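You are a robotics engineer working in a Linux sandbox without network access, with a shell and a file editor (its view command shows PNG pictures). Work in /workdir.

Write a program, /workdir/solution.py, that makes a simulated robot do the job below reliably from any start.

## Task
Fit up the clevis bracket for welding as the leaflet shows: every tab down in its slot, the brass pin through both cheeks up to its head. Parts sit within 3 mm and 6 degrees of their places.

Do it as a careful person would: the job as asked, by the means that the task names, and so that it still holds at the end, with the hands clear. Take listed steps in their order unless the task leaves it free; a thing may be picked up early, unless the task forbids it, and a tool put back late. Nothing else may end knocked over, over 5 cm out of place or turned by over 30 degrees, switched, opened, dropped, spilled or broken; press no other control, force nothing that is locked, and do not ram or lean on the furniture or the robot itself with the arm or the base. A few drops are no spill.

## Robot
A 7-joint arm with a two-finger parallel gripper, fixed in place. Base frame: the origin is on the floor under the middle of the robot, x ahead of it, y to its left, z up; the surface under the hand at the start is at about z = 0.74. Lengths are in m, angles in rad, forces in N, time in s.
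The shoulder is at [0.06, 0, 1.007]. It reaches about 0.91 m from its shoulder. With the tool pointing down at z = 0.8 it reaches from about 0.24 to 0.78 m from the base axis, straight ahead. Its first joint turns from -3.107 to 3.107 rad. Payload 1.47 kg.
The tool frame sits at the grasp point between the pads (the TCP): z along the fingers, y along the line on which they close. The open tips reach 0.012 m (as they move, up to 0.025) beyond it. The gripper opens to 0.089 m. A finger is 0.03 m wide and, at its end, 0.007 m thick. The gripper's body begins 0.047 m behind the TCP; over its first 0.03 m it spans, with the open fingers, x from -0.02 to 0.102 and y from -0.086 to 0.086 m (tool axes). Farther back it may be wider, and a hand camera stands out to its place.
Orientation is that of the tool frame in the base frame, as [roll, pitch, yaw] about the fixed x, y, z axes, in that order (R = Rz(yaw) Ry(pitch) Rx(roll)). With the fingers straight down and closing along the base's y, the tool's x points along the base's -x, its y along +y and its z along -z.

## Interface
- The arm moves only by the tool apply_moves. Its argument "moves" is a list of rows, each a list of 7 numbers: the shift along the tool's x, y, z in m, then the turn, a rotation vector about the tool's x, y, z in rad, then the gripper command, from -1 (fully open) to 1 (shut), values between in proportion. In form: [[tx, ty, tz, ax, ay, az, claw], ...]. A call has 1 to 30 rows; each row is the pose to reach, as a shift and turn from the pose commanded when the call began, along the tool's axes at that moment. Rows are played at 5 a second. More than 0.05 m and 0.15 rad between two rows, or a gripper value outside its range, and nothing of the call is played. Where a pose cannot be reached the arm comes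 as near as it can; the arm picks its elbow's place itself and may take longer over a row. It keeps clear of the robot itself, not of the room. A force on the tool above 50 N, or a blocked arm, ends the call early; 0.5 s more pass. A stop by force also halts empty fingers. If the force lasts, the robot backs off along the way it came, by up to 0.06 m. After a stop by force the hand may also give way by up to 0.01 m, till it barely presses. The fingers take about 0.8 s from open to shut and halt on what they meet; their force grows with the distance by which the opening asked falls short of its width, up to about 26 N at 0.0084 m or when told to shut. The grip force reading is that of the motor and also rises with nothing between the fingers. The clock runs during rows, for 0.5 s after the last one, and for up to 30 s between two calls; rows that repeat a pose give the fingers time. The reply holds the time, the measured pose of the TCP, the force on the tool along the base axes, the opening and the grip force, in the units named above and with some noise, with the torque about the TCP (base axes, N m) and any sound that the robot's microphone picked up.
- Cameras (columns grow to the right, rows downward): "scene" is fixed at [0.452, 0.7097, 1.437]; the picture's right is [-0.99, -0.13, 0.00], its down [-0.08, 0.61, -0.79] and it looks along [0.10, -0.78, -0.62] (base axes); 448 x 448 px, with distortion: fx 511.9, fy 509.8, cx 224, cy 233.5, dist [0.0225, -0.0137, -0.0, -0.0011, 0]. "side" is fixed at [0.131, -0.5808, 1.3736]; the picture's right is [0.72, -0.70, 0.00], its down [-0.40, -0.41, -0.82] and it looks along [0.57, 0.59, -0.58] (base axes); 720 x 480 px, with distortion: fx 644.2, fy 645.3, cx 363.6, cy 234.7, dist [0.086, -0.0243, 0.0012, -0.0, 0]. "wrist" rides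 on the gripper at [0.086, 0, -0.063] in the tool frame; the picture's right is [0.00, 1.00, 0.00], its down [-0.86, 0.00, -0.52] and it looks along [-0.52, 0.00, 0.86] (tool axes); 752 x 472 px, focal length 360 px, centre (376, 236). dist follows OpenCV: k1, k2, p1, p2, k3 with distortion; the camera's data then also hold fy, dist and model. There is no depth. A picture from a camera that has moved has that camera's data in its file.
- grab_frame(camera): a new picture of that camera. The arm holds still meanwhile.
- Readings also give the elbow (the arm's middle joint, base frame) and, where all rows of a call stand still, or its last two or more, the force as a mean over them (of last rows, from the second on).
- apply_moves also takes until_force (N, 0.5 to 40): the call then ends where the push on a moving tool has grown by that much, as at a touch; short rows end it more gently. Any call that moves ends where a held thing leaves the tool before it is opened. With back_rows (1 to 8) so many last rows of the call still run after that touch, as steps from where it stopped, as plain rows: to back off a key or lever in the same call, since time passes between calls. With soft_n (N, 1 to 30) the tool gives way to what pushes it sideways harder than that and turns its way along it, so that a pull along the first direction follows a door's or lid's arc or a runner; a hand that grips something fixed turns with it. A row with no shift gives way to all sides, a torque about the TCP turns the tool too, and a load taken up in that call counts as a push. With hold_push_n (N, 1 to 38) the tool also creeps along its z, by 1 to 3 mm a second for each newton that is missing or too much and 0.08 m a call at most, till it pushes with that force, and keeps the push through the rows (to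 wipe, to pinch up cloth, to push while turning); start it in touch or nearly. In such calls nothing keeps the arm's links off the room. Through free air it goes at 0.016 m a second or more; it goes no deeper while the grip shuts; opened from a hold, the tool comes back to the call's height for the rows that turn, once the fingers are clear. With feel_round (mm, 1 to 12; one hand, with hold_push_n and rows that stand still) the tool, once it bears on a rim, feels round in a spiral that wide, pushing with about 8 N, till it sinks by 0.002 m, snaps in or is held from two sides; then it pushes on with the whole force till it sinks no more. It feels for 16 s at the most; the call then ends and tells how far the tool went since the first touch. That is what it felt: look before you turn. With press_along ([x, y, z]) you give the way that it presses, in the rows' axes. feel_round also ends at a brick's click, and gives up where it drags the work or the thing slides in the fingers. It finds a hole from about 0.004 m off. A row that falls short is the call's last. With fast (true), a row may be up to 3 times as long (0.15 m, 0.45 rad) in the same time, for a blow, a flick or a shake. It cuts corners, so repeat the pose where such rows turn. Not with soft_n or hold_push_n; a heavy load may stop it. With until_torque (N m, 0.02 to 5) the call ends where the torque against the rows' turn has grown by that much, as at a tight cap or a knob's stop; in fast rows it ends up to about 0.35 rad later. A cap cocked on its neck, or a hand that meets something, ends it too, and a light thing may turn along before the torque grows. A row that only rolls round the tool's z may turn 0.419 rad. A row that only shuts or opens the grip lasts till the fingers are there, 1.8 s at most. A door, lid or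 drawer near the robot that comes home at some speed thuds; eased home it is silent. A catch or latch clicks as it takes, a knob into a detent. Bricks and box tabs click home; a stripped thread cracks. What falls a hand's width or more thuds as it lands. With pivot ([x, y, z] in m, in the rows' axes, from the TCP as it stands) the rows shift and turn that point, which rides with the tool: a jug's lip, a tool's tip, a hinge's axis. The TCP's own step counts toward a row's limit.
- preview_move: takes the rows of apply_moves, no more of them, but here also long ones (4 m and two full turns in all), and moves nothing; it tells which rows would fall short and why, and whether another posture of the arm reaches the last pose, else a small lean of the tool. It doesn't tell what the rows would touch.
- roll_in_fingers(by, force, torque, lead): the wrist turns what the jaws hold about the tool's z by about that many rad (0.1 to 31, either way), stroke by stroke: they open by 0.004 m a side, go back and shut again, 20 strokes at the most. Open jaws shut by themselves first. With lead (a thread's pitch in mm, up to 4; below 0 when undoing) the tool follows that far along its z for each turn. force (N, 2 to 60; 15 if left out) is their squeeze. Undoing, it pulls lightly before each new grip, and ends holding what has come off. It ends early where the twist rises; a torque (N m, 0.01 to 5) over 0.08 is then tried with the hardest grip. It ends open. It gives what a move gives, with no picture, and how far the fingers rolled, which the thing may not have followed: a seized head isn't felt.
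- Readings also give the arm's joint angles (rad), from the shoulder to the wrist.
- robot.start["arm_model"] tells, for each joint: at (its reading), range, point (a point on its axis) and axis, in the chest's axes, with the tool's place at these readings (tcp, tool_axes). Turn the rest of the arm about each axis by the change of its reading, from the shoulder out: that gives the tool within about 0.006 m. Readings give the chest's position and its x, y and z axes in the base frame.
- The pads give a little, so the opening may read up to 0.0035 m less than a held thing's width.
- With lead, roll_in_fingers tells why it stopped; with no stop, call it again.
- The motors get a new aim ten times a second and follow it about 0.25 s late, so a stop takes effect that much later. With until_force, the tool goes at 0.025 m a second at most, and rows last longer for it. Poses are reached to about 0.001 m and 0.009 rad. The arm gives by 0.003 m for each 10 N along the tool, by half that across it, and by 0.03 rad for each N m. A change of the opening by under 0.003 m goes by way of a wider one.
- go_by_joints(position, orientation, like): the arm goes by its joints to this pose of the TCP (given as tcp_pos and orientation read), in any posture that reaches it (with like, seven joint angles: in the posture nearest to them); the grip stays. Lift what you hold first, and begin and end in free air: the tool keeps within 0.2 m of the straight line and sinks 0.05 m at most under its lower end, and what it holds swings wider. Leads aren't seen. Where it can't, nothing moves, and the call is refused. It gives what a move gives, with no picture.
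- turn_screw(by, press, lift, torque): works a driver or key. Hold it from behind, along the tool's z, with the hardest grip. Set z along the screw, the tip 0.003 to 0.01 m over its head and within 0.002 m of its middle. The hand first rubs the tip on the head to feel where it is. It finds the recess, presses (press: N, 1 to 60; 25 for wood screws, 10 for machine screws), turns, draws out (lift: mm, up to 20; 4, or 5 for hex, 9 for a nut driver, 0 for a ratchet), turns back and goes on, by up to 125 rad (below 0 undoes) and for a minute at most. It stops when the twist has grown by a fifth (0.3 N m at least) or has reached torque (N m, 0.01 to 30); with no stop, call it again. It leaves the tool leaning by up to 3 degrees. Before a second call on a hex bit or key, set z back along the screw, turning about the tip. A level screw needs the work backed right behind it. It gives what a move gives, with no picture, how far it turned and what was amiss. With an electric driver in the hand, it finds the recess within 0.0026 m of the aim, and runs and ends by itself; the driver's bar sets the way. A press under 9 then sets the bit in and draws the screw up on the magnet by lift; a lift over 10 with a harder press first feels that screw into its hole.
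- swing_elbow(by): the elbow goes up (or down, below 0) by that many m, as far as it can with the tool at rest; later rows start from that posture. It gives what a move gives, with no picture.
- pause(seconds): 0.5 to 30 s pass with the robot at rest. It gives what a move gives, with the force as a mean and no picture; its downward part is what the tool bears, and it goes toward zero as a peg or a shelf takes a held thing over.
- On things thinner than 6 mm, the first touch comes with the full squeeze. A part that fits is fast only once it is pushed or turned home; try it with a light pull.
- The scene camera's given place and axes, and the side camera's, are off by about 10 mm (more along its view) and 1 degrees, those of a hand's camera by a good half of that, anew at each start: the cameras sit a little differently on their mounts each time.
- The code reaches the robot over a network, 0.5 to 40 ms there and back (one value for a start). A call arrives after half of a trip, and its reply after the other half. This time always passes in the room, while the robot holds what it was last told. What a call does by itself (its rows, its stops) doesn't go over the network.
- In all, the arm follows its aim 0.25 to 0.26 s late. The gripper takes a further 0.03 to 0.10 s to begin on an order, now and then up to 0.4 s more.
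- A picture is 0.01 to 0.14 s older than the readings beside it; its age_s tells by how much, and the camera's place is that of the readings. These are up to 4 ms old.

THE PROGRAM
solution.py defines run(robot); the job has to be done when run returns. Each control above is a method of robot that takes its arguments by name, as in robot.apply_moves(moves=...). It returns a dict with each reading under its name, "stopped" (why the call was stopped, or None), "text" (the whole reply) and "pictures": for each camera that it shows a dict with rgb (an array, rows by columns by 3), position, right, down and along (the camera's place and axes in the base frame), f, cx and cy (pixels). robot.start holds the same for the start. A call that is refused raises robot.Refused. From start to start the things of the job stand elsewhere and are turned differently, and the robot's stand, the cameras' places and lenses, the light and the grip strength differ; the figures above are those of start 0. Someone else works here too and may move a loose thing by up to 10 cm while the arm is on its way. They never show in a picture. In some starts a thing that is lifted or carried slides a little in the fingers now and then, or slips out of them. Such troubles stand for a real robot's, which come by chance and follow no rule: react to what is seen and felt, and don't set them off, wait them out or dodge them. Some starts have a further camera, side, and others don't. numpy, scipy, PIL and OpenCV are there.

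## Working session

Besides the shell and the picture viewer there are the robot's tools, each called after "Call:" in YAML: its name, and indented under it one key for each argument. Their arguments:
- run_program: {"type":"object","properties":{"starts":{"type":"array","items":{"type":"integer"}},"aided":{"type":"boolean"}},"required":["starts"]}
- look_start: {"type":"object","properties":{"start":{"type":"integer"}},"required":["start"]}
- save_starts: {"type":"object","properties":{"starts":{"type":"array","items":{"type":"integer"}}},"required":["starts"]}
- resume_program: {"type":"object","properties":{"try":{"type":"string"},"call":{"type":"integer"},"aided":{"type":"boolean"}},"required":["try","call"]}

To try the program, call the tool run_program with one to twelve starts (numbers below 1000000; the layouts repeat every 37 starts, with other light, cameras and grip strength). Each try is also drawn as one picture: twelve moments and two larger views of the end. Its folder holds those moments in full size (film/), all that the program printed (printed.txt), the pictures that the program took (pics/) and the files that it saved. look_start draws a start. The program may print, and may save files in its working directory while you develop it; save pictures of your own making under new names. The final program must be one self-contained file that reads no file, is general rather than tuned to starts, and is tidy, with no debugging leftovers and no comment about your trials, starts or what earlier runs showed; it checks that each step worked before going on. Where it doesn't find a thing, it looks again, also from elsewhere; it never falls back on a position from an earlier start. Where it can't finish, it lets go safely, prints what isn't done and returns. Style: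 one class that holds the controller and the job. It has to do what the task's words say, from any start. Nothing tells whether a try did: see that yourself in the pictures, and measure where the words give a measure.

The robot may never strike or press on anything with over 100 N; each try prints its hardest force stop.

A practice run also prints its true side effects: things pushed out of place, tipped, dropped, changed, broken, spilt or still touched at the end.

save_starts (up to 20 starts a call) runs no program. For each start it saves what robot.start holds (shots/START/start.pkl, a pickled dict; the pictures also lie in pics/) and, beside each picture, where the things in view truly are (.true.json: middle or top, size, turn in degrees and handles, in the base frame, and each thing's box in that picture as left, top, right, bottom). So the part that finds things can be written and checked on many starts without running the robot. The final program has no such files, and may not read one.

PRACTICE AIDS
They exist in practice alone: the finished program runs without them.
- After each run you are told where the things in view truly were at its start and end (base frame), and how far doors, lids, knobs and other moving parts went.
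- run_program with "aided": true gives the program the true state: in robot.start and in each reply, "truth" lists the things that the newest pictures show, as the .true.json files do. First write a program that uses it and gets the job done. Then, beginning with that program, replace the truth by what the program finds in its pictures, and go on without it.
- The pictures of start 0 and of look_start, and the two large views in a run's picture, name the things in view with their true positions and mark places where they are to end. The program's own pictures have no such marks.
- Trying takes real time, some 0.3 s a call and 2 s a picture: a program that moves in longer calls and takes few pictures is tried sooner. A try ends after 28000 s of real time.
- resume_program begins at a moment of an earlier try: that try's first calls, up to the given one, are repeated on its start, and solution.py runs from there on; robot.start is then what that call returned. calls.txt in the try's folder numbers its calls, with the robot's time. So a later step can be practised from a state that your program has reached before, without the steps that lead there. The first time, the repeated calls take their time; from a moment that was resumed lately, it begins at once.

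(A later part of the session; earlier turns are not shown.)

```bash
cd /workdir && sed -n 330,600p src/c_job.py
```

```text
        slides = frame(at=np.outer(np.linspace(1.5, -21, 16) * MM, way_out(self.tool)))
        poses = [refine([view], shape, pose, others, doubt, pads) for pose in slides @ part.pose]
        pairs = [match(view, shape, pose, others, 2.5) for pose in poses]
        moves = [apart(shape, pose, part.pose) for pose in poses]
        best = np.argmin([p.shown - 1.2 * p.found + min(move, 3 * MM) for p, move in zip(pairs, moves)])
        if moves[best] < 1.5 * MM:
            return False
        part.pose, self.hold.pose = poses[best], inv(poses[best]) @ self.tool
        return True

    # Planning

    def occupant(self, place):
        """The part that sits in a slot, if any."""
        goal = self.base.pose @ place.pose
        for part in self.others(self.held):
            if part.shape is place.shape and norm((part.pose - goal)[:3, 3]) < 2 * MM:
                if apart(part.shape, part.pose, goal) < 3.5 * MM:
                    return part
        return None

    def ways_in(self, place):
        """The targets in a slot. A part comes from lead to depth short of its pose, and is pushed along way from there."""
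        along = self.base.pose[:3, 1]
        outward = np.sign(place.pose[1, 3].round(3)) * along
        push = dict(way=-Z, depth=0.014, beyond=0.005, lead=0.017 * Z + 0.012 * outward, force=10)
        if place.shape is PIN:
            push = dict(way=along, depth=0.081, beyond=0.001, lead=0.012 * outward, force=15)
        return [Record(pose=self.base.pose @ place.pose @ twin, cost=0, **push) for twin in twins(place.shape)]

    def ways_down(self, part):
        """The targets on the bare bench in front of the jig, from which to take a part anew.

        It is stood upright, or else laid flat with its top toward the side where the hand has room to lean.
        """
        places = apply(self.base.pose, box((-APRON,), np.linspace(-0.2, 0.2, 9), (-0.014,)))
        free = np.minimum(space(places, self.obstacles(part)[1:]), 0.09)
        place = places[np.argmax(free - 0.05 * norm(places - part.pose[:3, 3], axis=1))]
        turns = [(frame(Z * k * np.pi / 6) @ frame(Y * 0.058 * (part.shape is PIN)), 10) for k in range(12)]
        if part.shape is not PIN:
            turns += [(frame(X * np.copysign(np.pi / 2, -place[1])) @ frame(Z * yaw), 25) for yaw in (0, np.pi)]
        targets = []
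        for turn, cost in turns:
            level = self.bench - apply(turn, part.shape.corners)[:, 2].min()
            targets.append(Record(pose=frame(Z * bearing(place), (*place[:2], level)) @ turn, cost=cost,
                                  way=-Z, depth=0.022, beyond=0.008, lead=0.012 * Z, force=4))
        return targets

    def plan(self, part, place):
        """The least awkward grasp and target that leave the hand room, if any. A part that is held keeps its grasp."""
        shape, obstacles = part.shape, self.obstacles(part)
        grips = [self.hold] if self.held else [*face_grasps(shape), *rim_grasps(shape)]
        poses = np.array([grip.pose for grip in grips])
        taking = np.zeros(len(grips))
        if not self.held:
            taking += effort(part.pose @ poses) + [grip.cost for grip in grips]
            for tool in self.failed:
                taking += np.exp(-norm((part.pose @ poses - tool) * (3, 3, 3, 100), axis=(1, 2)) ** 2)
        by_rim = np.array([grip.width > shape.thick for grip in grips])
        targets = (self.ways_in(place) if place else []) + self.ways_down(part)
        costs = np.array([np.where(by_rim & (target.cost == 0), np.inf, taking + target.cost + 1.5 * effort(target.pose @ poses))
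                          for target in targets])
        best, least = (None, None), np.inf
        gaps, margin = ({0: 0.01}, -3 * MM) if self.held else ({}, 2 * MM)
        for t, g in zip(*np.unravel_index(np.argsort(costs, axis=None), costs.shape)):
            if costs[t, g] >= least:
                break
            if g not in gaps:
                gaps[g] = room(shape, part.pose, grips[g], obstacles)
            gap = gaps[g] if gaps[g] < margin else min(gaps[g], room(shape, targets[t].pose, grips[g], obstacles))
            cost = costs[t, g] + 200 * max(0.006 - gap, 0) + 1e4 * max(-gap, 0)
            if gap >= margin and cost < least:
                best, least = (grips[g], targets[t]), cost
        return best

    def plan_nudge(self, part):
        """The pose for the shut fingers on or behind a part, which of these it is, and a stroke into the open."""
        def promise(stroke):
            end = middle + stroke
            jam = max(-space(np.linspace(middle, end, 8)[1:, None] + corners * (1, 1, 0), obstacles[1:]).min(), 0)
            free = space(np.r_[end[:2], self.bench + 0.004], obstacles[1:]) - shape.radius
            astray = 0.1 * abs(end[0] - self.base.pose[0, 3] + APRON) + 2 * max(norm((end - SHOULDER)[:2]) - 0.68, 0)
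            return min(free, 0.035) - 5 * jam - astray + self.random.uniform(0, 0.015)

        shape, middle, obstacles = part.shape, part.pose[:3, 3], self.obstacles(part)
        corners, own = apply(part.pose, shape.corners) - middle, bulk(shape, part.pose)
        slope = np.arccos(min(abs(part.pose[2, 1]), 1))
        tops = apply(part.pose, np.r_[[np.zeros(3)], 0.6 * shape.inner]) + Z * (shape.thick / 2 + 0.003 + 0.02 * slope)
        strokes = [frame(Z * k * np.pi / 12)[:3, 0] * length for k, length in box(range(24), (0.03, 0.06, 0.09))]
        for stroke in sorted(strokes, key=promise, reverse=True):
            way, yaw = unit(stroke), np.arctan2(stroke[1], stroke[0])
            touches = [(tips, True) for tips in tops if slope < 0.6 and shape is not PIN]
            touches += [(middle + way * ((corners @ way).min() - gap) + np.cross(Z, way) * aside, False)
                        for gap, aside in box((0.011, 0.019), (0, -0.008, 0.008))]
            for lean, (tips, on_top), turn in product((0, 0.3), touches, np.arange(4) * np.pi / 2):
                leaning = frame(Z * bearing(tips))[:2, 1] * -lean
                start = tool_pose(np.r_[tips + Z * 0.015 * lean, yaw + turn, leaning]) @ frame(at=-Z * fingertip(0))
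                descent, push = (frame(at=np.linspace(0, end, 8)) @ start for end in (Z * STAND_OFF, stroke))
                if effort(np.r_[descent, push]).max() < 2:
                    if min(clearance(descent, 0, [*obstacles, own]), clearance(push, 0, obstacles)) > 1.5 * MM:
                        return start, on_top, stroke
        raise RuntimeError(f"the hand can't get at the {shape.name}")

    # Handling

    def pick(self, part, grip):
        """Takes a part, and draws it out of whatever it is in."""
        shape, goal, tips = part.shape, part.pose @ grip.pose, Z * fingertip(grip.width)
        out = way_out(goal)
        self.failed.append(goal)
        self.grip(grip.opening)
        self.travel(aim_of(frame(at=out * STAND_OFF) @ goal))
        if presence([self.look()], part, self.others(part)) < 0.3:
            raise RuntimeError(f"the {shape.name} is no longer where it was")
        self.align(frame(at=out * STAND_OFF) @ goal, tips)
        self.shift(-out * STAND_OFF, 10)
        if norm(self.error(goal, tips)) > 0.004:
            raise RuntimeError(f"the fingers didn't get round the {shape.name}")
        self.grip(0)
        if abs(self.width - grip.width) > 0.004:
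            raise RuntimeError(f"the fingers didn't shut on the {shape.name}")
        pitch = Rotation.from_matrix((inv(self.tool) @ goal)[:3, :3]).as_rotvec() * Y
        off = self.error(goal, tips) @ self.tool[:3, :3] * (1, 0, 1)
        grip.pose = grip.pose @ inv(frame(pitch, tips + off) @ frame(at=-tips))
        point = apply(inv(self.base.pose) @ part.pose, shape.foot[None])[0]
        threaded = shape is PIN and (np.abs(point - (0, 0.015, 0.05)) < (0.012, 0.045, 0.012)).all()
        self.held, self.hold, part.handled = part, grip, True
        if not self.shift(-part.pose[:3, 0] * (point[1] + 0.04) if threaded else Z * 0.02, 20):
            self.release()
            raise RuntimeError(f"the {shape.name} is stuck")
        self.failed.pop()

    def nudge(self, part):
        """Drags or pushes a part that lies where, or in such a way that, it can't be taken."""
        start, on_top, stroke = self.plan_nudge(part)
        hover = frame(at=Z * STAND_OFF) @ start
        self.grip(0)
        self.travel(aim_of(hover))
        self.align(hover, Z * fingertip(0))
        if on_top:
            self.shift(-Z * (STAND_OFF + 0.01), 4)
            self.follow(between([self.aim, self.aim + np.r_[stroke, 0, 0, 0]], 0.0045), hold_push_n=6)
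        elif self.shift(-Z * STAND_OFF, 5):
            self.shift(stroke, 8)
        part.pose, part.lost = frame(at=(self.tool - start)[:3, 3]) @ part.pose, True
        self.shift(Z * STAND_OFF - unit(stroke) * 0.003, 10)

    def insert(self, target):
        """Pushes the held part home, feeling for the way in if need be. If it won't go, the hand draws back."""
        goal = target.pose @ self.hold.pose
        hover = frame(at=-target.way * target.depth) @ goal
        foot = apply(inv(self.hold.pose), self.held.shape.foot[None])[0]
        self.travel(aim_of(frame(at=target.lead) @ hover))
        if self.shift(-target.lead, 8):
            self.align(hover, foot)
            self.shift(target.way * (target.depth + target.beyond), target.force)
            if target.cost == 0 and self.error(goal, foot) @ target.way > 2 * MM:
                self.follow(np.tile(self.aim, (4, 1)), hold_push_n=12, feel_round=4,
                            press_along=(target.way @ self.tool[:3, :3]).tolist())
            if target.cost > 0 or self.error(goal, foot) @ target.way < 5 * MM:
                return True
            self.shift(target.way * (self.error(hover, foot) @ target.way), 30)
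        self.shift(self.error(hover, foot) + target.lead, 30)
        return False

    def release(self):
        self.held = None
        self.grip(min(self.width + 0.01, OPEN))
        self.shift(way_out(self.tool) * STAND_OFF, 10)

    def deliver(self, part, place):
        """Takes the held part to its slot, or without one to the bench. On the way it checks how the part is held."""
        for _ in range(5):
            target = self.plan(part, place)[1]
            if target is None:
                break
            near = frame(at=target.lead - target.way * target.depth) @ target.pose
            near[0, 3] = min(near[0, 3], self.base.pose[0, 3] - FRONT)
            self.travel(aim_of(near @ self.hold.pose))
            if not self.has_slid(part) and self.insert(target):
                self.release()
                return
        raise RuntimeError(f"the {part.shape.name} won't go where it should")

    def let_go(self):
        """Ends a step that has failed: sets down what is held, opens the fingers and lifts the hand."""
        if self.held:
            with suppress(RuntimeError):
                self.deliver(self.held, None)
        if self.held:
            self.shift(Z * (self.bench - self.tool[2, 3]), 5)
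            self.held.lost = True
        self.release()

    # The steps

    def fill(self, place):
        """Takes a part toward its slot: all the way, or to where it can be taken better. Then looks where it is."""
        seated = [self.occupant(other) for other in SLOTS]
        loose = [part for part in self.parts if part.shape is place.shape and not any(part is other for other in seated)]
        part = min(loose, key=lambda part: norm((part.pose - self.base.pose)[:3, 3]) - part.handled)
        self.find(part)
        grip = self.plan(part, place)[0]
        if grip is None:
            self.nudge(part)
        else:
            self.pick(part, grip)
            self.deliver(part, place)
        self.find(part)

    def unfilled(self):
        return [place for place in SLOTS if not (self.base and self.occupant(place))]

    def inspect(self):
        """Looks whether the parts still sit in their slots, but for the web once the pin hides it."""
        views = self.look_at(self.base.pose)
        for part in map(self.occupant, SLOTS[1:] if self.occupant(SLOTS[-1]) else SLOTS[:-1]):
            if part and presence(views, part, self.others(part)) < (0.3 if part.shape is WEB else 0.5):
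                self.find(part)

    def advance(self):
        """Does what is due next, and tells whether the bracket has been seen to be complete."""
        self.stand_by()
        if self.base is None:
            self.set_up()
        for part in self.parts:
            if part.lost:
                self.find(part)
        if all(place.shape is PIN for place in self.unfilled()):
            self.inspect()
        due = self.unfilled()
        if due:
            self.fill(due[0])
        return not due

    def work(self):
        faults, tries = (RuntimeError, self.robot.Refused), Counter()
        while max(tries.values(), default=0) < 15:
            tries[len(self.unfilled())] += 1
            try:
                if self.advance():
                    break
            except faults as fault:
                print(f"Setback: {fault}.")
                with suppress(*faults):
                    self.let_go()
        with suppress(*faults):
            self.stand_by()
        missing = ", ".join(place.shape.name for place in self.unfilled())
        print(f"Not done. Not in place: {missing}." if missing else "The bracket is fitted up.")


def run(robot):
    FitUp(robot).work()
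```

```bash
cd /workdir && cat src/z_dev.py; cat summ.py; cat t_log.py; ls tries 2>/dev/null | tail -20; ls
```

```text
# ---- development harness (not part of the final program)
import pickle, time, traceback, builtins, warnings
warnings.filterwarnings('ignore', 'Gimbal')
_LOG = open('dbg.txt', 'w'); _EV = []
np.set_printoptions(suppress=True, linewidth=220)
def _p(*a): builtins.print(*a, file=_LOG, flush=True)
def print(*a):
    _p("PRINT", *a)
    if not a[0].startswith("Setback"): builtins.print(*a)
def _show(T):
    return f"{(T[:3,3]*1000).round(1)} {np.degrees(Rotation.from_matrix(T[:3,:3]).as_euler('ZXY')).round(1)}"
_best_fit, _belief = best_fit, belief
def best_fit(views, shape, starts, others):
    pose, score = _best_fit(views, shape, starts, others)
    _p(f'      fit {shape.name} {score:.2f} {_show(pose)} from first {apart(shape, pose, starts[0])*1000:.1f}mm views {[getattr(v,"n",None) for v in views]}')
    return pose, score
_presence = presence
def presence(views, part, others):
    o = _presence(views, part, others); _p(f'   presence {part.shape.name} {o:.2f} {[v.n for v in views]}'); return o
_make_view = make_view
def make_view(picture, *a):
    v = _make_view(picture, *a); v.n = picture['n']; return v
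class _Robot:
    def __init__(s, r): s.r = r; s.start = r.start; s.Refused = r.Refused; s.n = 0; s.pic = 0; s.truth = []; s.last = r.start
    def __getattr__(s, name):
        def call(**k):
            o = getattr(s.r, name)(**k); s.n += 1
            if name == 'grab_frame':
                s.pic += 1; o['pictures']['wrist']['n'] = s.pic; s.truth = o.get('truth', [])
            else: s.last = o
            return o
        return call
TEST = globals().get('TEST', {})
class Dev(FitUp):
    def state(s):
        return dict(wood=s.wood, mount=s.mount, base=None if s.base is None else s.base.pose.copy(), bench=s.bench, fixtures=s.fixtures, leaflet=s.leaflet,
                    parts=[(p.shape.name, None if p.pose is None else p.pose.copy(), p.lost, p.handled) for p in s.parts],
                    held=None if s.held is None else [p is s.held for p in s.parts].index(True), hold=None if s.hold is None else dict(vars(s.hold)),
                    aim=s.aim.copy(), opening=s.opening, tool=s.tool, width=s.width, call=s.robot.n)
    def shoot(s):
        o = super().shoot(); p = o[0]
        _EV.append(dict(n=p['n'], picture={k: v for k, v in p.items() if k != 'rgb'}, png=cv2.imencode('.png', p['rgb'])[1], truth=s.robot.truth, **s.state()))
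        return o
    def follow(s, aims, **k):
        try: return super().follow(aims, **k)
        finally:
            o = s.robot.last; g = tool_pose(aims[-1])
            ex = [l for l in o['text'].split('\n') if l.startswith(('heard', 'the tool went', 'row'))]
            _p(f"  c{s.robot.n} t{o['time']:.0f} n{len(aims)} {aims[-1].round(3)} e{((s.tool-g)[:3,3]*1000).round(1)} w{(Rotation.from_matrix((s.tool@inv(g))[:3,:3]).as_rotvec()*1000).round()} F{o['force']} q{np.array(o['joint angles'])[[2,4,5,6]].round(1)} {o['width']}",
               *[f'{a}={b}' for a, b in k.items() if a != 'press_along'], (o['stopped'] or '')[8:58], *ex)
    def truth(s, part):
        T = [t for t in s.robot.truth if part.shape.name in t['name']]
        if T and part.pose is not None:
            c = apply(part.pose, (part.shape.corners.min(0) + part.shape.corners.max(0))[None] / 2)[0]
            t = min(T, key=lambda t: norm(t['centre'] - c))
            _p('      truth', t['centre'], t['yaw'], t['tilt'], 'est-true', ((c - t['centre']) * 1000).round(1))
    def find(s, part):
        _p(f'FIND {part.shape.name} lost={part.lost} c{s.robot.n}'); t = time.process_time()
        try: super().find(part)
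        finally: _p(f'   found rel {_show(inv(s.base.pose) @ part.pose) if part.pose is not None else None} cpu {time.process_time()-t:.1f}'); s.truth(part)
    def has_slid(s, part):
        before = part.pose; o = super().has_slid(part)
        _p(f'   SLID {o} pic {s.robot.pic} {_show(inv(before) @ part.pose)}'); s.truth(part); return o
    def plan(s, part, place):
        t = time.process_time(); g, tg = super().plan(part, place); ob = s.obstacles(part)
        if g is None: _p(f'HOOK noplan {part.shape.name} cpu {time.process_time()-t:.1f}'); return g, tg
        _p(f'PLAN {part.shape.name} pick {aim_of(part.pose @ g.pose).round(3)} put {aim_of(tg.pose @ g.pose).round(3)} width {g.width:.3f} cost {g.cost:.2f} {tg.cost} room {room(part.shape, part.pose, g, ob)*1000:.1f} {room(part.shape, tg.pose, g, ob)*1000:.1f} cpu {time.process_time()-t:.1f}')
        return g, tg
    def pick(s, part, grip):
        p0 = grip.pose
        super().pick(part, grip)
        _p('   PICKED', _show(inv(p0) @ s.hold.pose)); s.hook('picked', part)
    def insert(s, target):
        part = s.held; s.hook('insert', part); o = super().insert(target)
        _p('   INSERT', o, 'foot', ((apply(part.pose, part.shape.foot[None]) - apply(target.pose, part.shape.foot[None]))[0] * 1000).round(1)); return o
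    def plan_nudge(s, part):
        a, top, b = super().plan_nudge(part); _p('HOOK nudge', top, aim_of(a).round(3), b.round(3)); return a, top, b
    def set_up(s):
        super().set_up(); _p('BASE', _show(s.base.pose), 'mount', _show(s.mount), [p.lost for p in s.parts])
    def hook(s, what, part): pass
    LIMIT = 9; nset = 0
    def let_go(s):
        s.nset += 1
        if s.nset > s.LIMIT: raise _Abort()
        super().let_go()
class _Abort(Exception): pass
def run(robot):
    job = (globals().get('Test') or Dev)(_Robot(robot))
    try: job.work()
    except _Abort: print('aborted')
    except Exception: _p(traceback.format_exc()); raise
    finally:
        _p('END', job.robot.last['time'], 'cpu', time.process_time()); pickle.dump(_EV, open('log.pkl', 'wb'))
import sys,re,glob
for d in sorted(glob.glob('/workdir/runs/'+sys.argv[1]+'*')):
    try: t=open(d+'/dbg.txt').read()
    except: print(d,'no dbg'); continue
    out=[]
    for l in t.split('\n'):
        l=l.strip()
        if l.startswith('PLAN'):
            m=re.search(r'PLAN (\w).*width (\S+) cost \S+ (\d+) room',l)
            if m[3]!='0' or float(m[2])>.03: out.append(f'[stage {m[1]} w{m[2]} c{m[3]}]')
        elif l.startswith('SLID True'): out.append('SLID'+l[9:].replace('  ',' '))
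        elif l.startswith('INSERT'): out.append('I' if 'True' in l else 'INSERT-FAIL'+l[17:])
        elif l.startswith('PRINT'): out.append('<'+l[6:]+'>')
        elif 'feel_round' in l: out.append('feel')
        elif l.startswith('FIND') and 'lost=True' in l: out.append(l)
        elif l.startswith('END'): out.append(l[:22])
        elif l.startswith(('Traceback','HOOK')): out.append(l)
        elif 'heard' in l: out.append(l.split()[0]+' '+l[l.index('heard'):][:50])
    pr=[(float(b),a) for a,b in re.findall(r'presence (\w+) (\S+)',t)]; ft=[(float(b),a) for a,b in re.findall(r'fit (\w+) (\S+)',t)]
    print(d[14:],' '.join(out),'| min presence',sorted(pr)[:2],'min fit',sorted(ft)[:2],'pin rel',re.findall(r'found rel (\[.*?\])',t)[-1:])
from t_common import *
exec(open('/workdir/src/c_job.py').read())
SH=dict(web=WEB,cheek=CHEEK,gusset=GUSSET,pin=PIN)
class Log:
    def __init__(s,path): s.E={e['n']:e for e in pickle.load(open('/workdir/runs/'+path+'/log.pkl','rb'))}; s.wood=[e['wood'] for e in s.E.values() if e['wood'] is not None][0]
    def view(s,n,mount='own'):
        e=s.E[n]; p=dict(e['picture'],rgb=cv2.imdecode(e['png'],1))
        v=make_view(p,e['tool'],e['width'],s.wood,e['mount'] if isinstance(mount,str) else mount); v.rgb=p['rgb']; v.n=n; return v
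    def job(s,n):
        e=s.E[n]; J=FitUp(Record(start=dict(orientation=[0,0,0],tcp_pos=[0,0,0],width=0)))
        for k in ('wood','mount','bench','fixtures','aim','opening','tool','width'): setattr(J,k,e[k])
        J.leaflet=[f for f in J.fixtures if f.high[2]>J.bench+.1]
        J.base=Record(shape=BASE,pose=e['base']); J.parts=[Record(shape=SH[a],pose=b,lost=c,handled=d) for a,b,c,d in e['parts']]
        if e['held'] is not None: J.held=J.parts[e['held']]; J.hold=Record(**e['hold'])
        return J
def sheet(ims,cols,path='v/a.png',scale=1):
    ims=list(ims); ims+=[ims[0]*0]*(-len(ims)%cols)
    im=np.vstack([np.hstack(ims[i:i+cols]) for i in range(0,len(ims),cols)])
    cv2.imwrite('/workdir/'+path,cv2.resize(im,None,fx=scale,fy=scale,interpolation=cv2.INTER_AREA))
def crop(v,things,at,size=110,scale=3,edges=False):
    im=draw(v,things,scale,edges); c=(project(v,np.array([at]))[0]*scale).astype(int); r=size*scale
    im=np.pad(im,((r,r),(r,r),(0,0))); c=c.clip(0,np.array(v.rgb.shape[1::-1])*scale); return im[c[1]:c[1]+2*r,c[0]:c[0]+2*r].copy()
base2.py
baseline.py
build.sh
cal0.npy
cal12.pkl
calib.py
collect1.py
ed.py
kin.py
lib.py
lst.py
o1.txt
o2.txt
pics
runs
shots
slips.py
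solution.py
src
src_bak_019
start0
summ.py
t1.py
t10.py
t11.py
t12.py
t2.py
t20.py
t21.py
t22.py
t23.py
t24.py
t25.py
t26.py
t27.py
t28.py
t29.py
t3.py
t30.py
t31.py
t32.py
t33.py
t34.py
t35.py
t36.py
t37.py
t38.py
t39.py
t4.py
t40.py
t41.py
t5.py
t6.py
t7.py
t8.py
t9.py
t_common.py
t_log.py
v
vis.py
```

```bash
cd /workdir && cp -r src src_bak_022 && ls runs | tail -14 && d=$(ls -d runs/022*133*) && grep -n -A22 'PLAN cheek' $d/dbg.txt | cut -c1-230 | head -48
```

```text
021_start5
021_start6
022_start120
022_start121
022_start122
022_start123
022_start124
022_start131
022_start132
022_start133
022_start134
022_start135
022_start137
022_start138
78:PLAN cheek pick [ 0.576  0.336  0.817  3.144 -0.001 -0.001] put [ 0.576  0.079  0.823  3.142  0.    -0.   ] width 0.008 cost 0.00 0 room 9.0 8.9 cpu 0.9
79-  c72 t154 n3 [0.551 0.336 0.891 5.289 0.    0.   ] e[-0.3 -0.4  0.5] w[ 1. -1.  3.] F[-0.1, -0.3, 0.7] q[ 0.7 -0.4  1.1 -1.3] 0.0262 
80-  c73 t159 n21 [ 0.576  0.336  0.862  3.144 -0.001 -0.001] e[ 0.   0.4 -0.1] w[ 1.  4. -0.] F[-1.1, 0.3, -0.2] q[ 0.2 -0.2  1.   0.7] 0.0262 
81-   presence cheek 0.94 [27]
82-  c75 t160 n2 [ 0.576  0.335  0.862  3.144 -0.001 -0.001] e[0.1 0.9 0.3] w[ 1.  3. -0.] F[-0.2, 0.6, -0.5] q[ 0.2 -0.2  1.   0.7] 0.0262 
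83-  c76 t161 n2 [ 0.576  0.335  0.862  3.144 -0.001 -0.001] e[-0.1 -0.2  0.6] w[ 1.  3. -0.] F[0.1, 0.3, -0.6] q[ 0.2 -0.2  1.   0.7] 0.0262 
84-  c77 t162 n2 [ 0.576  0.336  0.861  3.144 -0.001 -0.001] e[ 0.1  0.5 -0.3] w[ 1.  3. -0.] F[-0.1, 0.5, 0.3] q[ 0.2 -0.2  1.   0.7] 0.0262 
85-  c78 t164 n5 [ 0.576  0.336  0.816  3.144 -0.001 -0.001] e[ 0.  -0.1 -0.5] w[ 1.  4. -0.] F[-0.4, -0.1, -1.3] q[ 0.2 -0.2  0.9  0.7] 0.0262 until_force=10 
86-  c79 t166 n3 [ 0.576  0.336  0.816  3.144 -0.001 -0.001] e[-0.1 -0.3 -0.6] w[ 1.  4. -0.] F[-0.4, -0.2, -0.3] q[ 0.2 -0.2  0.9  0.7] 0.0078 
87-  c80 t167 n3 [ 0.576  0.336  0.836  3.144 -0.001 -0.001] e[-0.8  0.1 -0. ] w[ 1.  4. -0.] F[-0.1, -0.2, -3.1] q[ 0.2 -0.2  1.   0.7] 0.0078 until_force=20 
88-   PICKED [0.  0.  1.2] [-0.   0.  -0.2]
89:PLAN cheek pick [ 0.575  0.336  0.836  3.144 -0.001  0.003] put [ 0.576  0.079  0.822  3.142 -0.     0.004] width 0.008 cost 0.00 0 room 9.0 7.8 cpu 0.0
90-  c82 t173 n25 [ 0.436  0.067  0.853  3.142 -0.     0.004] e[-0.2 -0.5 -0.1] w[-1. -1.  1.] F[1.5, -0.2, -3.2] q[0.1 0.  0.7 0.2] 0.0078 
91-   SLID False pic 28 [0. 0. 0.] [0. 0. 0.]
92-      truth [0.434, 0.066, 0.822] -90.0 1 est-true [ 1.6  0.1 -1.7]
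93-  c84 t177 n13 [ 0.576  0.067  0.853  3.142 -0.     0.004] e[-0.4  0.1  0.5] w[-1. -1.  1.] F[-0.4, 0.2, 2.8] q[ 0.1 -0.   0.8  0.2] 0.0078 
94-  c85 t178 n3 [ 0.576  0.079  0.836  3.142 -0.     0.004] e[  0.3 -10.6  17.6] w[ 1. -6. -3.] F[1.4, 0.1, 2.1] q[ 0.1 -0.   0.8  0.2] 0.0078 until_force=8 in row 2: the force on the tool changed by as much
95-  c86 t179 n1 [ 0.575  0.067  0.853  3.142 -0.     0.004] e[-0.4 -0.1  0.4] w[ 1. -8. -3.] F[1.2, 1.9, 3.9] q[ 0.1 -0.   0.8  0.2] 0.0078 until_force=30 
96-   INSERT False foot [ -0.3 -12.1  31.4]
97:PLAN cheek pick [ 0.575  0.066  0.853  3.14   0.001 -0.004] put [ 0.576  0.079  0.822  3.142 -0.     0.004] width 0.008 cost 0.00 0 room 9.0 7.8 cpu 0.0
98-  c87 t182 n13 [ 0.436  0.067  0.853  3.142 -0.     0.004] e[-0.1 -0.9 -1.6] w[ 2.  3. -3.] F[-0.1, 0.6, -2.8] q[0.1 0.  0.7 0.2] 0.0078 
99-   SLID False pic 29 [0. 0. 0.] [0. 0. 0.]
100-      truth [0.424, 0.066, 0.798] -90.0 1 est-true [11.6 -0.2 20.8]
101-  c89 t186 n13 [ 0.576  0.067  0.853  3.142 -0.     0.004] e[-0.2 -1.1 -0.9] w[ 2.  3. -3.] F[-0.2, -0.3, -1.1] q[ 0.1 -0.   0.8  0.2] 0.0078 
102-  c90 t187 n3 [ 0.576  0.079  0.836  3.142 -0.     0.004] e[  0.3 -12.1  15.1] w[ 2.  3. -3.] F[-0.1, -0.3, -3.2] q[ 0.1 -0.   0.8  0.2] 0.0078 until_force=8 in row 2: the force on the tool changed by as much
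103-  c91 t188 n1 [ 0.576  0.067  0.853  3.142 -0.     0.004] e[-1.2  0.1 -0.8] w[ 2. -1. -3.] F[-0.2, -0.3, -2.8] q[ 0.1 -0.   0.8  0.2] 0.0078 until_force=30 
104-   INSERT False foot [ -0.9 -11.9  30.2]
105:PLAN cheek pick [0.575 0.067 0.852 3.14  0.002 0.003] put [ 0.576  0.079  0.822  3.142 -0.     0.004] width 0.008 cost 0.00 0 room 9.0 7.8 cpu 0.0
106-  c92 t191 n13 [ 0.436  0.067  0.853  3.142 -0.     0.004] e[-0.8 -0.3 -0.4] w[ 2. -1. -3.] F[-0.7, -0.1, -4.1] q[0.1 0.  0.7 0.2] 0.0078 
107-   SLID False pic 30 [0. 0. 0.] [-0.  0. -0.]
108-      truth [0.4, 0.066, 0.812] -90.0 44 est-true [35.   0.4  8. ]
109-  c94 t195 n13 [ 0.576  0.067  0.853  3.142 -0.     0.004] e[-1.3  0.3 -1.2] w[ 2.  1. -3.] F[0.2, 1.0, -3.3] q[ 0.1 -0.   0.8  0.2] 0.0078 
110-  c95 t196 n3 [ 0.576  0.079  0.836  3.142 -0.     0.004] e[  0.3 -10.1  14.7] w[ 2.  1. -4.] F[-0.5, 0.6, -1.9] q[ 0.1 -0.   0.8  0.2] 0.0078 until_force=8 in row 2: the force on the tool changed by as much
111-  c96 t197 n1 [ 0.576  0.067  0.853  3.142 -0.     0.004] e[-1.2 -0.5 -0.8] w[ 2. -1. -3.] F[-0.2, -0.6, -3.6] q[ 0.1 -0.   0.8  0.2] 0.0078 until_force=30 
112-   INSERT False foot [ -1.1 -12.5  30.2]
113:PLAN cheek pick [0.575 0.066 0.852 3.14  0.002 0.003] put [ 0.576  0.079  0.822  3.142 -0.     0.004] width 0.008 cost 0.00 0 room 9.0 7.8 cpu 0.0
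114-  c97 t200 n13 [ 0.436  0.067  0.853  3.142 -0.     0.004] e[-0.2 -0.2 -0.8] w[ 2. -1. -3.] F[-0.2, 0.4, -3.0] q[0.1 0.  0.7 0.2] 0.0078 
115-   SLID False pic 31 [ 0. -0. -0.] [-0.  0. -0.]
116-      truth [0.401, 0.066, 0.812] -90.0 45 est-true [34.6  0.5  7.6]
117-  c99 t204 n13 [ 0.576  0.067  0.853  3.142 -0.     0.004] e[-1.4 -0.6  0.2] w[ 2. -1. -3.] F[0.8, 0.1, -3.7] q[ 0.1 -0.   0.8  0.2] 0.0078 
118-  c100 t205 n3 [ 0.576  0.079  0.836  3.142 -0.     0.004] e[ -1.1 -10.3  14.6] w[ 4.  1. -3.] F[0.2, 0.1, -1.6] q[ 0.1 -0.   0.8  0.2] 0.0078 until_force=8 in row 3: the force on the tool changed by as much
119-  c101 t206 n1 [ 0.576  0.066  0.853  3.142 -0.     0.004] e[-0.2 -0.2 -0.3] w[ 2. -1. -4.] F[0.1, 0.9, -2.5] q[ 0.1 -0.   0.8  0.2] 0.0078 until_force=30 
120-   INSERT False foot [ -0.1 -12.3  30.7]
121:PLAN cheek pick [0.576 0.066 0.852 3.139 0.002 0.003] put [ 0.576  0.079  0.822  3.142 -0.     0.004] width 0.008 cost 0.00 0 room 9.0 7.8 cpu 0.0
122-  c102 t209 n13 [ 0.436  0.067  0.853  3.142 -0.     0.004] e[-0.8 -0.3 -0.3] w[ 2. -1. -3.] F[0.8, -0.5, -4.0] q[0.1 0.  0.7 0.2] 0.0078 
123-   SLID False pic 32 [0. 0. 0.] [-0.  0. -0.]
124-      truth [0.4, 0.066, 0.813] -90.0 46 est-true [35.   0.4  7.1]
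125-  c104 t212 n13 [ 0.576  0.067  0.853  3.142 -0.     0.004] e[ 0.1 -0.4 -1.6] w[ 2. -1. -3.] F[-0.5, -1.2, -2.8] q[ 0.1 -0.   0.8  0.2] 0.0078 
```

```bash
cd /workdir && d=$(ls -d runs/022*134*) && grep -n -B7 -A1 'no longer' $d/dbg.txt | cut -c1-230 | head -60
```

```text
388-      fit gusset 0.81 [678.8 -54.1 760.1] [-82.4 -88.8   4.3] from first 0.5mm views [100, 101, 102]
389-   found rel [  4.4 -53.3   3. ] [-82.4 -88.8   4.3] cpu 1.7
390-      truth [0.681, -0.057, 0.761] -87.0 90 est-true [-0.6 -0.  -0.9]
391-PLAN gusset pick [ 0.68  -0.059  0.782  4.77   0.003 -0.02 ] put [ 0.5   -0.052  0.764  3.028 -0.     0.   ] width 0.043 cost 1.27 25 room 3.6 4.3 cpu 0.8
392-  c370 t725 n3 [ 0.66  -0.038  0.891  4.625  0.     0.   ] e[ 0.5 -0.3 -0.1] w[-4. -1. -2.] F[0.4, 0.4, 0.3] q[ 0.6 -0.3  1.1 -1.3] 0.0546 
393-  c371 t727 n6 [ 0.679 -0.059  0.827  4.77   0.003 -0.02 ] e[-0.1  0.2 -1.4] w[0. 3. 0.] F[-0.2, -0.1, 0.3] q[ 0.5 -0.4  1.  -1.5] 0.0546 
394-   presence gusset 0.00 [103]
395:PRINT Setback: the gusset is no longer where it was.
396-  c373 t728 n3 [ 0.679 -0.059  0.827  4.77   0.003 -0.02 ] e[-0.1  0.1 -1.2] w[0. 3. 0.] F[-0.2, -0.2, -0.1] q[ 0.5 -0.4  1.  -1.5] 0.0648 
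--
404-      fit gusset 0.77 [678.7 -54.1 760. ] [-87.4 -88.8  -0.7] from first 0.1mm views [104, 105, 106]
405-   found rel [  4.3 -53.2   3. ] [-87.4 -88.8  -0.7] cpu 1.7
406-      truth [0.681, -0.057, 0.761] -87.0 90 est-true [-0.6  0.  -0.9]
407-PLAN gusset pick [ 0.68  -0.058  0.782  4.769  0.001 -0.02 ] put [ 0.5   -0.052  0.764  3.028 -0.     0.   ] width 0.043 cost 1.27 25 room 3.6 4.3 cpu 1.0
408-  c385 t753 n3 [ 0.658 -0.066  0.891  1.484  0.     0.   ] e[-0.5 -0.2  1.5] w[ 4. -2.  2.] F[0.1, 0.4, -0.1] q[-0.4  0.2  1.1  1.4] 0.0548 
409-  c387 t760 n32 [ 0.679 -0.059  0.827  4.769  0.001 -0.02 ] e[-2.1 -0.5 -0.1] w[ 2.  2. -4.] F[0.6, 0.0, 0.2] q[ 0.2 -0.1  0.9 -1.7] 0.0548 
410-   presence gusset 0.00 [107]
411:PRINT Setback: the gusset is no longer where it was.
412-  c389 t762 n3 [ 0.679 -0.059  0.827  4.769  0.001 -0.02 ] e[-2.1 -0.5  0. ] w[ 2. -0.  1.] F[0.0, -0.2, -0.2] q[ 0.2 -0.1  0.9 -1.7] 0.0649 
--
420-      fit gusset 0.79 [678.7 -54.3 760.5] [ 31.1 -89.3 117.9] from first 1.1mm views [108, 109, 110]
421-   found rel [  4.3 -53.5   3.5] [ 31.1 -89.3 117.9] cpu 1.7
422-      truth [0.681, -0.057, 0.761] -87.0 90 est-true [-0.6 -0.2 -0.5]
423-PLAN gusset pick [ 0.681 -0.059  0.782  4.768  0.01   0.006] put [ 0.5   -0.052  0.764  3.028 -0.     0.   ] width 0.043 cost 1.27 25 room 4.4 4.3 cpu 1.1
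424-  c401 t786 n3 [ 0.658 -0.066  0.891  1.484  0.     0.   ] e[-0.1  0.1 -0.5] w[-3. -1.  3.] F[-0.6, 0.3, -1.3] q[-0.4  0.2  1.1  1.4] 0.0549 
425-  c403 t794 n32 [ 0.681 -0.059  0.827  4.768  0.01   0.006] e[-0.8 -0.   0.7] w[-1.  3.  1.] F[0.9, 0.4, 0.8] q[ 0.1 -0.1  1.  -1.7] 0.0549 
426-   presence gusset 0.00 [111]
427:PRINT Setback: the gusset is no longer where it was.
428-  c405 t795 n3 [ 0.681 -0.059  0.827  4.768  0.01   0.006] e[-0.8 -0.   0.8] w[-1.  3.  0.] F[0.0, 0.3, -0.5] q[ 0.1 -0.1  1.  -1.7] 0.0649 
--
436-      fit gusset 0.82 [678.9 -54.2 759.8] [-73.  -89.   13.8] from first 1.2mm views [112, 113, 114]
437-   found rel [  4.5 -53.3   2.8] [-73.  -89.   13.8] cpu 1.5
438-      truth [0.681, -0.057, 0.761] -87.0 90 est-true [-0.5 -0.1 -1.2]
439-PLAN gusset pick [ 0.68  -0.059  0.781  4.769  0.005 -0.016] put [ 0.5   -0.052  0.764  3.028 -0.     0.   ] width 0.043 cost 1.27 25 room 3.4 4.3 cpu 1.1
440-  c417 t819 n3 [ 0.658 -0.066  0.891  1.483  0.     0.   ] e[ 0.  -0.1  1.1] w[ 2.  0. -3.] F[0.1, -0.5, -1.0] q[-0.4  0.2  1.1  1.4] 0.0544 
441-  c419 t827 n32 [ 0.68  -0.059  0.826  4.769  0.005 -0.016] e[-0.9  0.5  1.1] w[-1. -2.  2.] F[0.3, -0.5, -1.8] q[ 0.2 -0.1  0.9 -1.7] 0.0544 
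442-   presence gusset 0.00 [115]
443:PRINT Setback: the gusset is no longer where it was.
444-  c421 t828 n3 [ 0.68  -0.059  0.826  4.769  0.005 -0.016] e[-0.9  0.5  1.1] w[-1. -2.  2.] F[1.3, -0.2, 0.2] q[ 0.2 -0.1  0.9 -1.7] 0.065 
```

```bash
cd /workdir && cat t34.py; d=$(ls -d runs/022*133*); sed -n 125,165p $d/dbg.txt | cut -c1-200; python3 t34.py 022_start133 28 29 30 31
```

```text
from t_log import *
L=Log(sys.argv[1]); ims=[]
for n in map(int,sys.argv[2:]):
    J=L.job(max(n,16)); v=L.view(n,J.mount); ims.append(draw(v,[J.base]+[p for p in J.parts if p.pose is not None],1))
sheet(ims,2)
  c104 t212 n13 [ 0.576  0.067  0.853  3.142 -0.     0.004] e[ 0.1 -0.4 -1.6] w[ 2. -1. -3.] F[-0.5, -1.2, -2.8] q[ 0.1 -0.   0.8  0.2] 0.0078 
  c105 t214 n3 [ 0.576  0.079  0.836  3.142 -0.     0.004] e[ 0.4 -9.4 14.2] w[ 2.  1. -4.] F[0.4, -1.1, -2.0] q[ 0.1 -0.   0.8  0.2] 0.0078 until_force=8 in row 2: the force on the tool changed by as
  c106 t214 n1 [ 0.576  0.067  0.853  3.142 -0.     0.004] e[-0.1 -1.7 -0.7] w[ 2. -1. -3.] F[0.5, 0.6, -2.0] q[ 0.1 -0.   0.8  0.1] 0.0078 until_force=30 
   INSERT False foot [  0.  -13.7  30.3]
PRINT Setback: the cheek won't go where it should.
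PLAN cheek pick [0.576 0.065 0.852 3.14  0.002 0.003] put [ 0.406  0.051  0.813  3.287 -0.001  0.004] width 0.008 cost 0.00 10 room 9.0 9.0 cpu 0.0
  c107 t218 n15 [ 0.406  0.051  0.847  3.287 -0.001  0.004] e[-0.9 -1.  -0.5] w[ 3.  2. -0.] F[-0.5, 0.3, -3.2] q[ 0.1  0.   0.7 -0. ] 0.0078 
   SLID False pic 33 [0. 0. 0.] [0. 0. 0.]
      truth [0.37, 0.044, 0.808] -82.0 47 est-true [34.9  5.7  5.9]
  c109 t220 n4 [ 0.406  0.051  0.847  3.287 -0.001  0.004] e[-0.8 -1.  -0.5] w[ 3.  2. -0.] F[-0.4, 0.7, -2.1] q[ 0.1  0.   0.7 -0. ] 0.0078 
  c110 t221 n2 [ 0.406  0.051  0.835  3.287 -0.001  0.004] e[-0.6 -1.  -0.8] w[ 3.  2. -0.] F[0.4, 0.4, -3.1] q[ 0.1  0.   0.7 -0. ] 0.0078 until_force=8 
  c111 t222 n2 [ 0.406  0.051  0.835  3.287 -0.001  0.004] e[-1.1 -1.5 -1.3] w[ 3.  2. -0.] F[1.1, -0.7, -3.5] q[ 0.1  0.   0.7 -0. ] 0.0078 
  c112 t223 n2 [ 0.407  0.052  0.836  3.287 -0.001  0.004] e[-0.8 -1.2 -0.4] w[ 3.  2. -0.] F[0.7, -0.8, -2.4] q[ 0.1  0.   0.7 -0. ] 0.0078 
  c113 t224 n2 [ 0.407  0.052  0.835  3.287 -0.001  0.004] e[-0.5 -0.8 -0.8] w[ 3.  2. -0.] F[-0.3, 0.7, -3.4] q[ 0.1  0.   0.7 -0. ] 0.0078 
  c114 t225 n4 [ 0.407  0.052  0.805  3.287 -0.001  0.004] e[-0.3 -1.  26.4] w[ 3.  2. -0.] F[0.2, 0.2, -2.6] q[ 0.1  0.   0.7 -0. ] 0.0078 until_force=4 in row 2: the force on the tool changed by as 
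   INSERT True foot [ 0.5  0.2 18.9]
  c115 t226 n3 [ 0.406  0.05   0.832  3.287 -0.001  0.004] e[-0.2 -0.1  0.1] w[ 3.  2. -0.] F[-0.4, -0.2, 0.2] q[ 0.1  0.   0.7 -0. ] 0.0181 
  c116 t228 n5 [ 0.407  0.05   0.877  3.287 -0.001  0.004] e[-1.5 -0.   0.4] w[ 3.  2. -0.] F[0.4, 0.3, 0.1] q[ 0.1  0.   0.8 -0. ] 0.0181 until_force=10 
  c117 t230 n3 [ 0.407  0.05   0.877  3.287 -0.001  0.004] e[-1.5 -0.   0.4] w[ 3.  2. -0.] F[0.0, 0.9, -0.3] q[ 0.1  0.   0.8 -0. ] 0.0275 
  c118 t232 n5 [ 0.407  0.05   0.922  3.287 -0.001  0.004] e[-0.8  0.1  0. ] w[ 4. -0. -0.] F[-0.5, -1.0, -0.5] q[ 0.1  0.   1.  -0. ] 0.0275 until_force=10 
  c119 t234 n8 [0.48  0.05  1.009 3.287 0.    0.   ] e[-0.5  0.4 -0.1] w[-4. -1. -0.] F[-1.5, 1.0, 0.9] q[ 0.1  0.   1.2 -0. ] 0.0275 
FIND cheek lost=False c120
  c121 t240 n20 [0.389 0.034 0.891 1.716 0.    0.   ] e[-0.3 -0.6 -0.4] w[2. 2. 2.] F[-0.1, -0.2, -0.4] q[0.2 0.1 0.9 1.4] 0.0275 
  c122 t241 n3 [0.389 0.034 0.891 1.716 0.    0.   ] e[-0.3 -0.6 -0.3] w[2. 2. 2.] F[0.3, -0.2, -0.4] q[0.2 0.1 0.9 1.4] 0.0888 
  c124 t243 n7 [0.289 0.09  0.891 1.716 0.    0.   ] e[-1.1 -0.3 -0.2] w[2. 2. 2.] F[-0.6, -0.2, -0.3] q[0.3 0.3 1.  1.6] 0.0888 
  c127 t251 n30 [0.385 0.062 0.891 4.858 0.    0.   ] e[-0.2 -0.4 -0.7] w[2. 2. 3.] F[-0.8, 0.3, 0.2] q[-0.4 -0.2  0.9 -1.4] 0.0888 
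      fit cheek -0.00 [406.4  50.6 793.3] [8.3 0.2 0.1] from first 0.0mm views [34, 35, 36]
  c129 t254 n6 [0.367 0.11  0.946 4.858 0.    0.   ] e[-0.3 -0.   0.3] w[-0.  0.  1.] F[0.1, 0.6, -0.5] q[-0.3 -0.2  1.1 -1.2] 0.0888 
  c131 t258 n17 [0.4   0.05  0.946 3.287 0.    0.   ] e[-0.6 -0.2  0.4] w[ 2. -2.  1.] F[-0.3, -0.1, -0.4] q[-0.2 -0.1  1.   0.1] 0.0888 
  c133 t262 n17 [0.304 0.062 0.946 1.716 0.    0.   ] e[-0.1 -0.5  0.1] w[ 1. -6.  3.] F[0.4, -0.7, 0.1] q[0.2 0.1 1.2 1.5] 0.0888 
  c135 t264 n7 [ 0.416 -0.013  0.946  1.716  0.     0.   ] e[-0.3  1.   0.1] w[ 2. -1.  4.] F[0.4, 1.0, -1.0] q[0.1 0.  1.  1.4] 0.0888 
      fit cheek 0.93 [317.9  38.  774. ] [ 8.4  0.1 -0.1] from first 0.6mm views [37, 38, 39, 40]
  c137 t270 n8 [0.3   0.021 0.891 1.717 0.    0.   ] e[-0.   0.3  1.3] w[2. 1. 3.] F[-0.3, -0.2, 0.0] q[0.1 0.1 1.  1.4] 0.0888 
  c139 t272 n7 [0.201 0.077 0.891 1.717 0.    0.   ] e[-0.2 -0.1 -0. ] w[ 2. -1.  3.] F[-0.2, -0.1, -1.0] q[0.3 0.3 1.4 1.7] 0.0888 
  c142 t279 n30 [0.296 0.049 0.891 4.859 0.    0.   ] e[-0.2 -0.4 -0.3] w[-3.  3.  0.] F[-0.4, -0.1, 0.3] q[-0.6 -0.5  1.1 -1.1] 0.0888 
      fit cheek 0.95 [318.   37.9 774. ] [ 8.5  0.1 -0. ] from first 0.2mm views [41, 42, 43]
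   found rel [-257.8  -62.6   17.1] [ 8.5  0.1 -0. ] cpu 7.6
      truth [0.317, 0.037, 0.781] -82.0 0 est-true [ 1.   0.9 -1. ]
PLAN cheek pick [ 0.318  0.038  0.814  3.291  0.001 -0.   ] put [ 0.576  0.079  0.823  3.142  0.    -0.   ] width 0.008 cost 0.00 0 room 9.0 8.9 cpu 1.1
  c144 t284 n3 [0.296 0.049 0.891 4.859 0.    0.   ] e[-0.2 -0.3 -0.3] w[-2.  3. -2.] F[-0.3, 0.0, 0.7] q[-0.6 -0.5  1.1 -1.1] 0.026 
  c145 t288 n17 [ 0.318  0.038  0.859  3.291  0.001 -0.   ] e[-0.2  0.2  0. ] w[-0.  4. -3.] F[0.0, 1.0, 0.3] q[-0.4 -0.3  0.9  0.2] 0.026 
```

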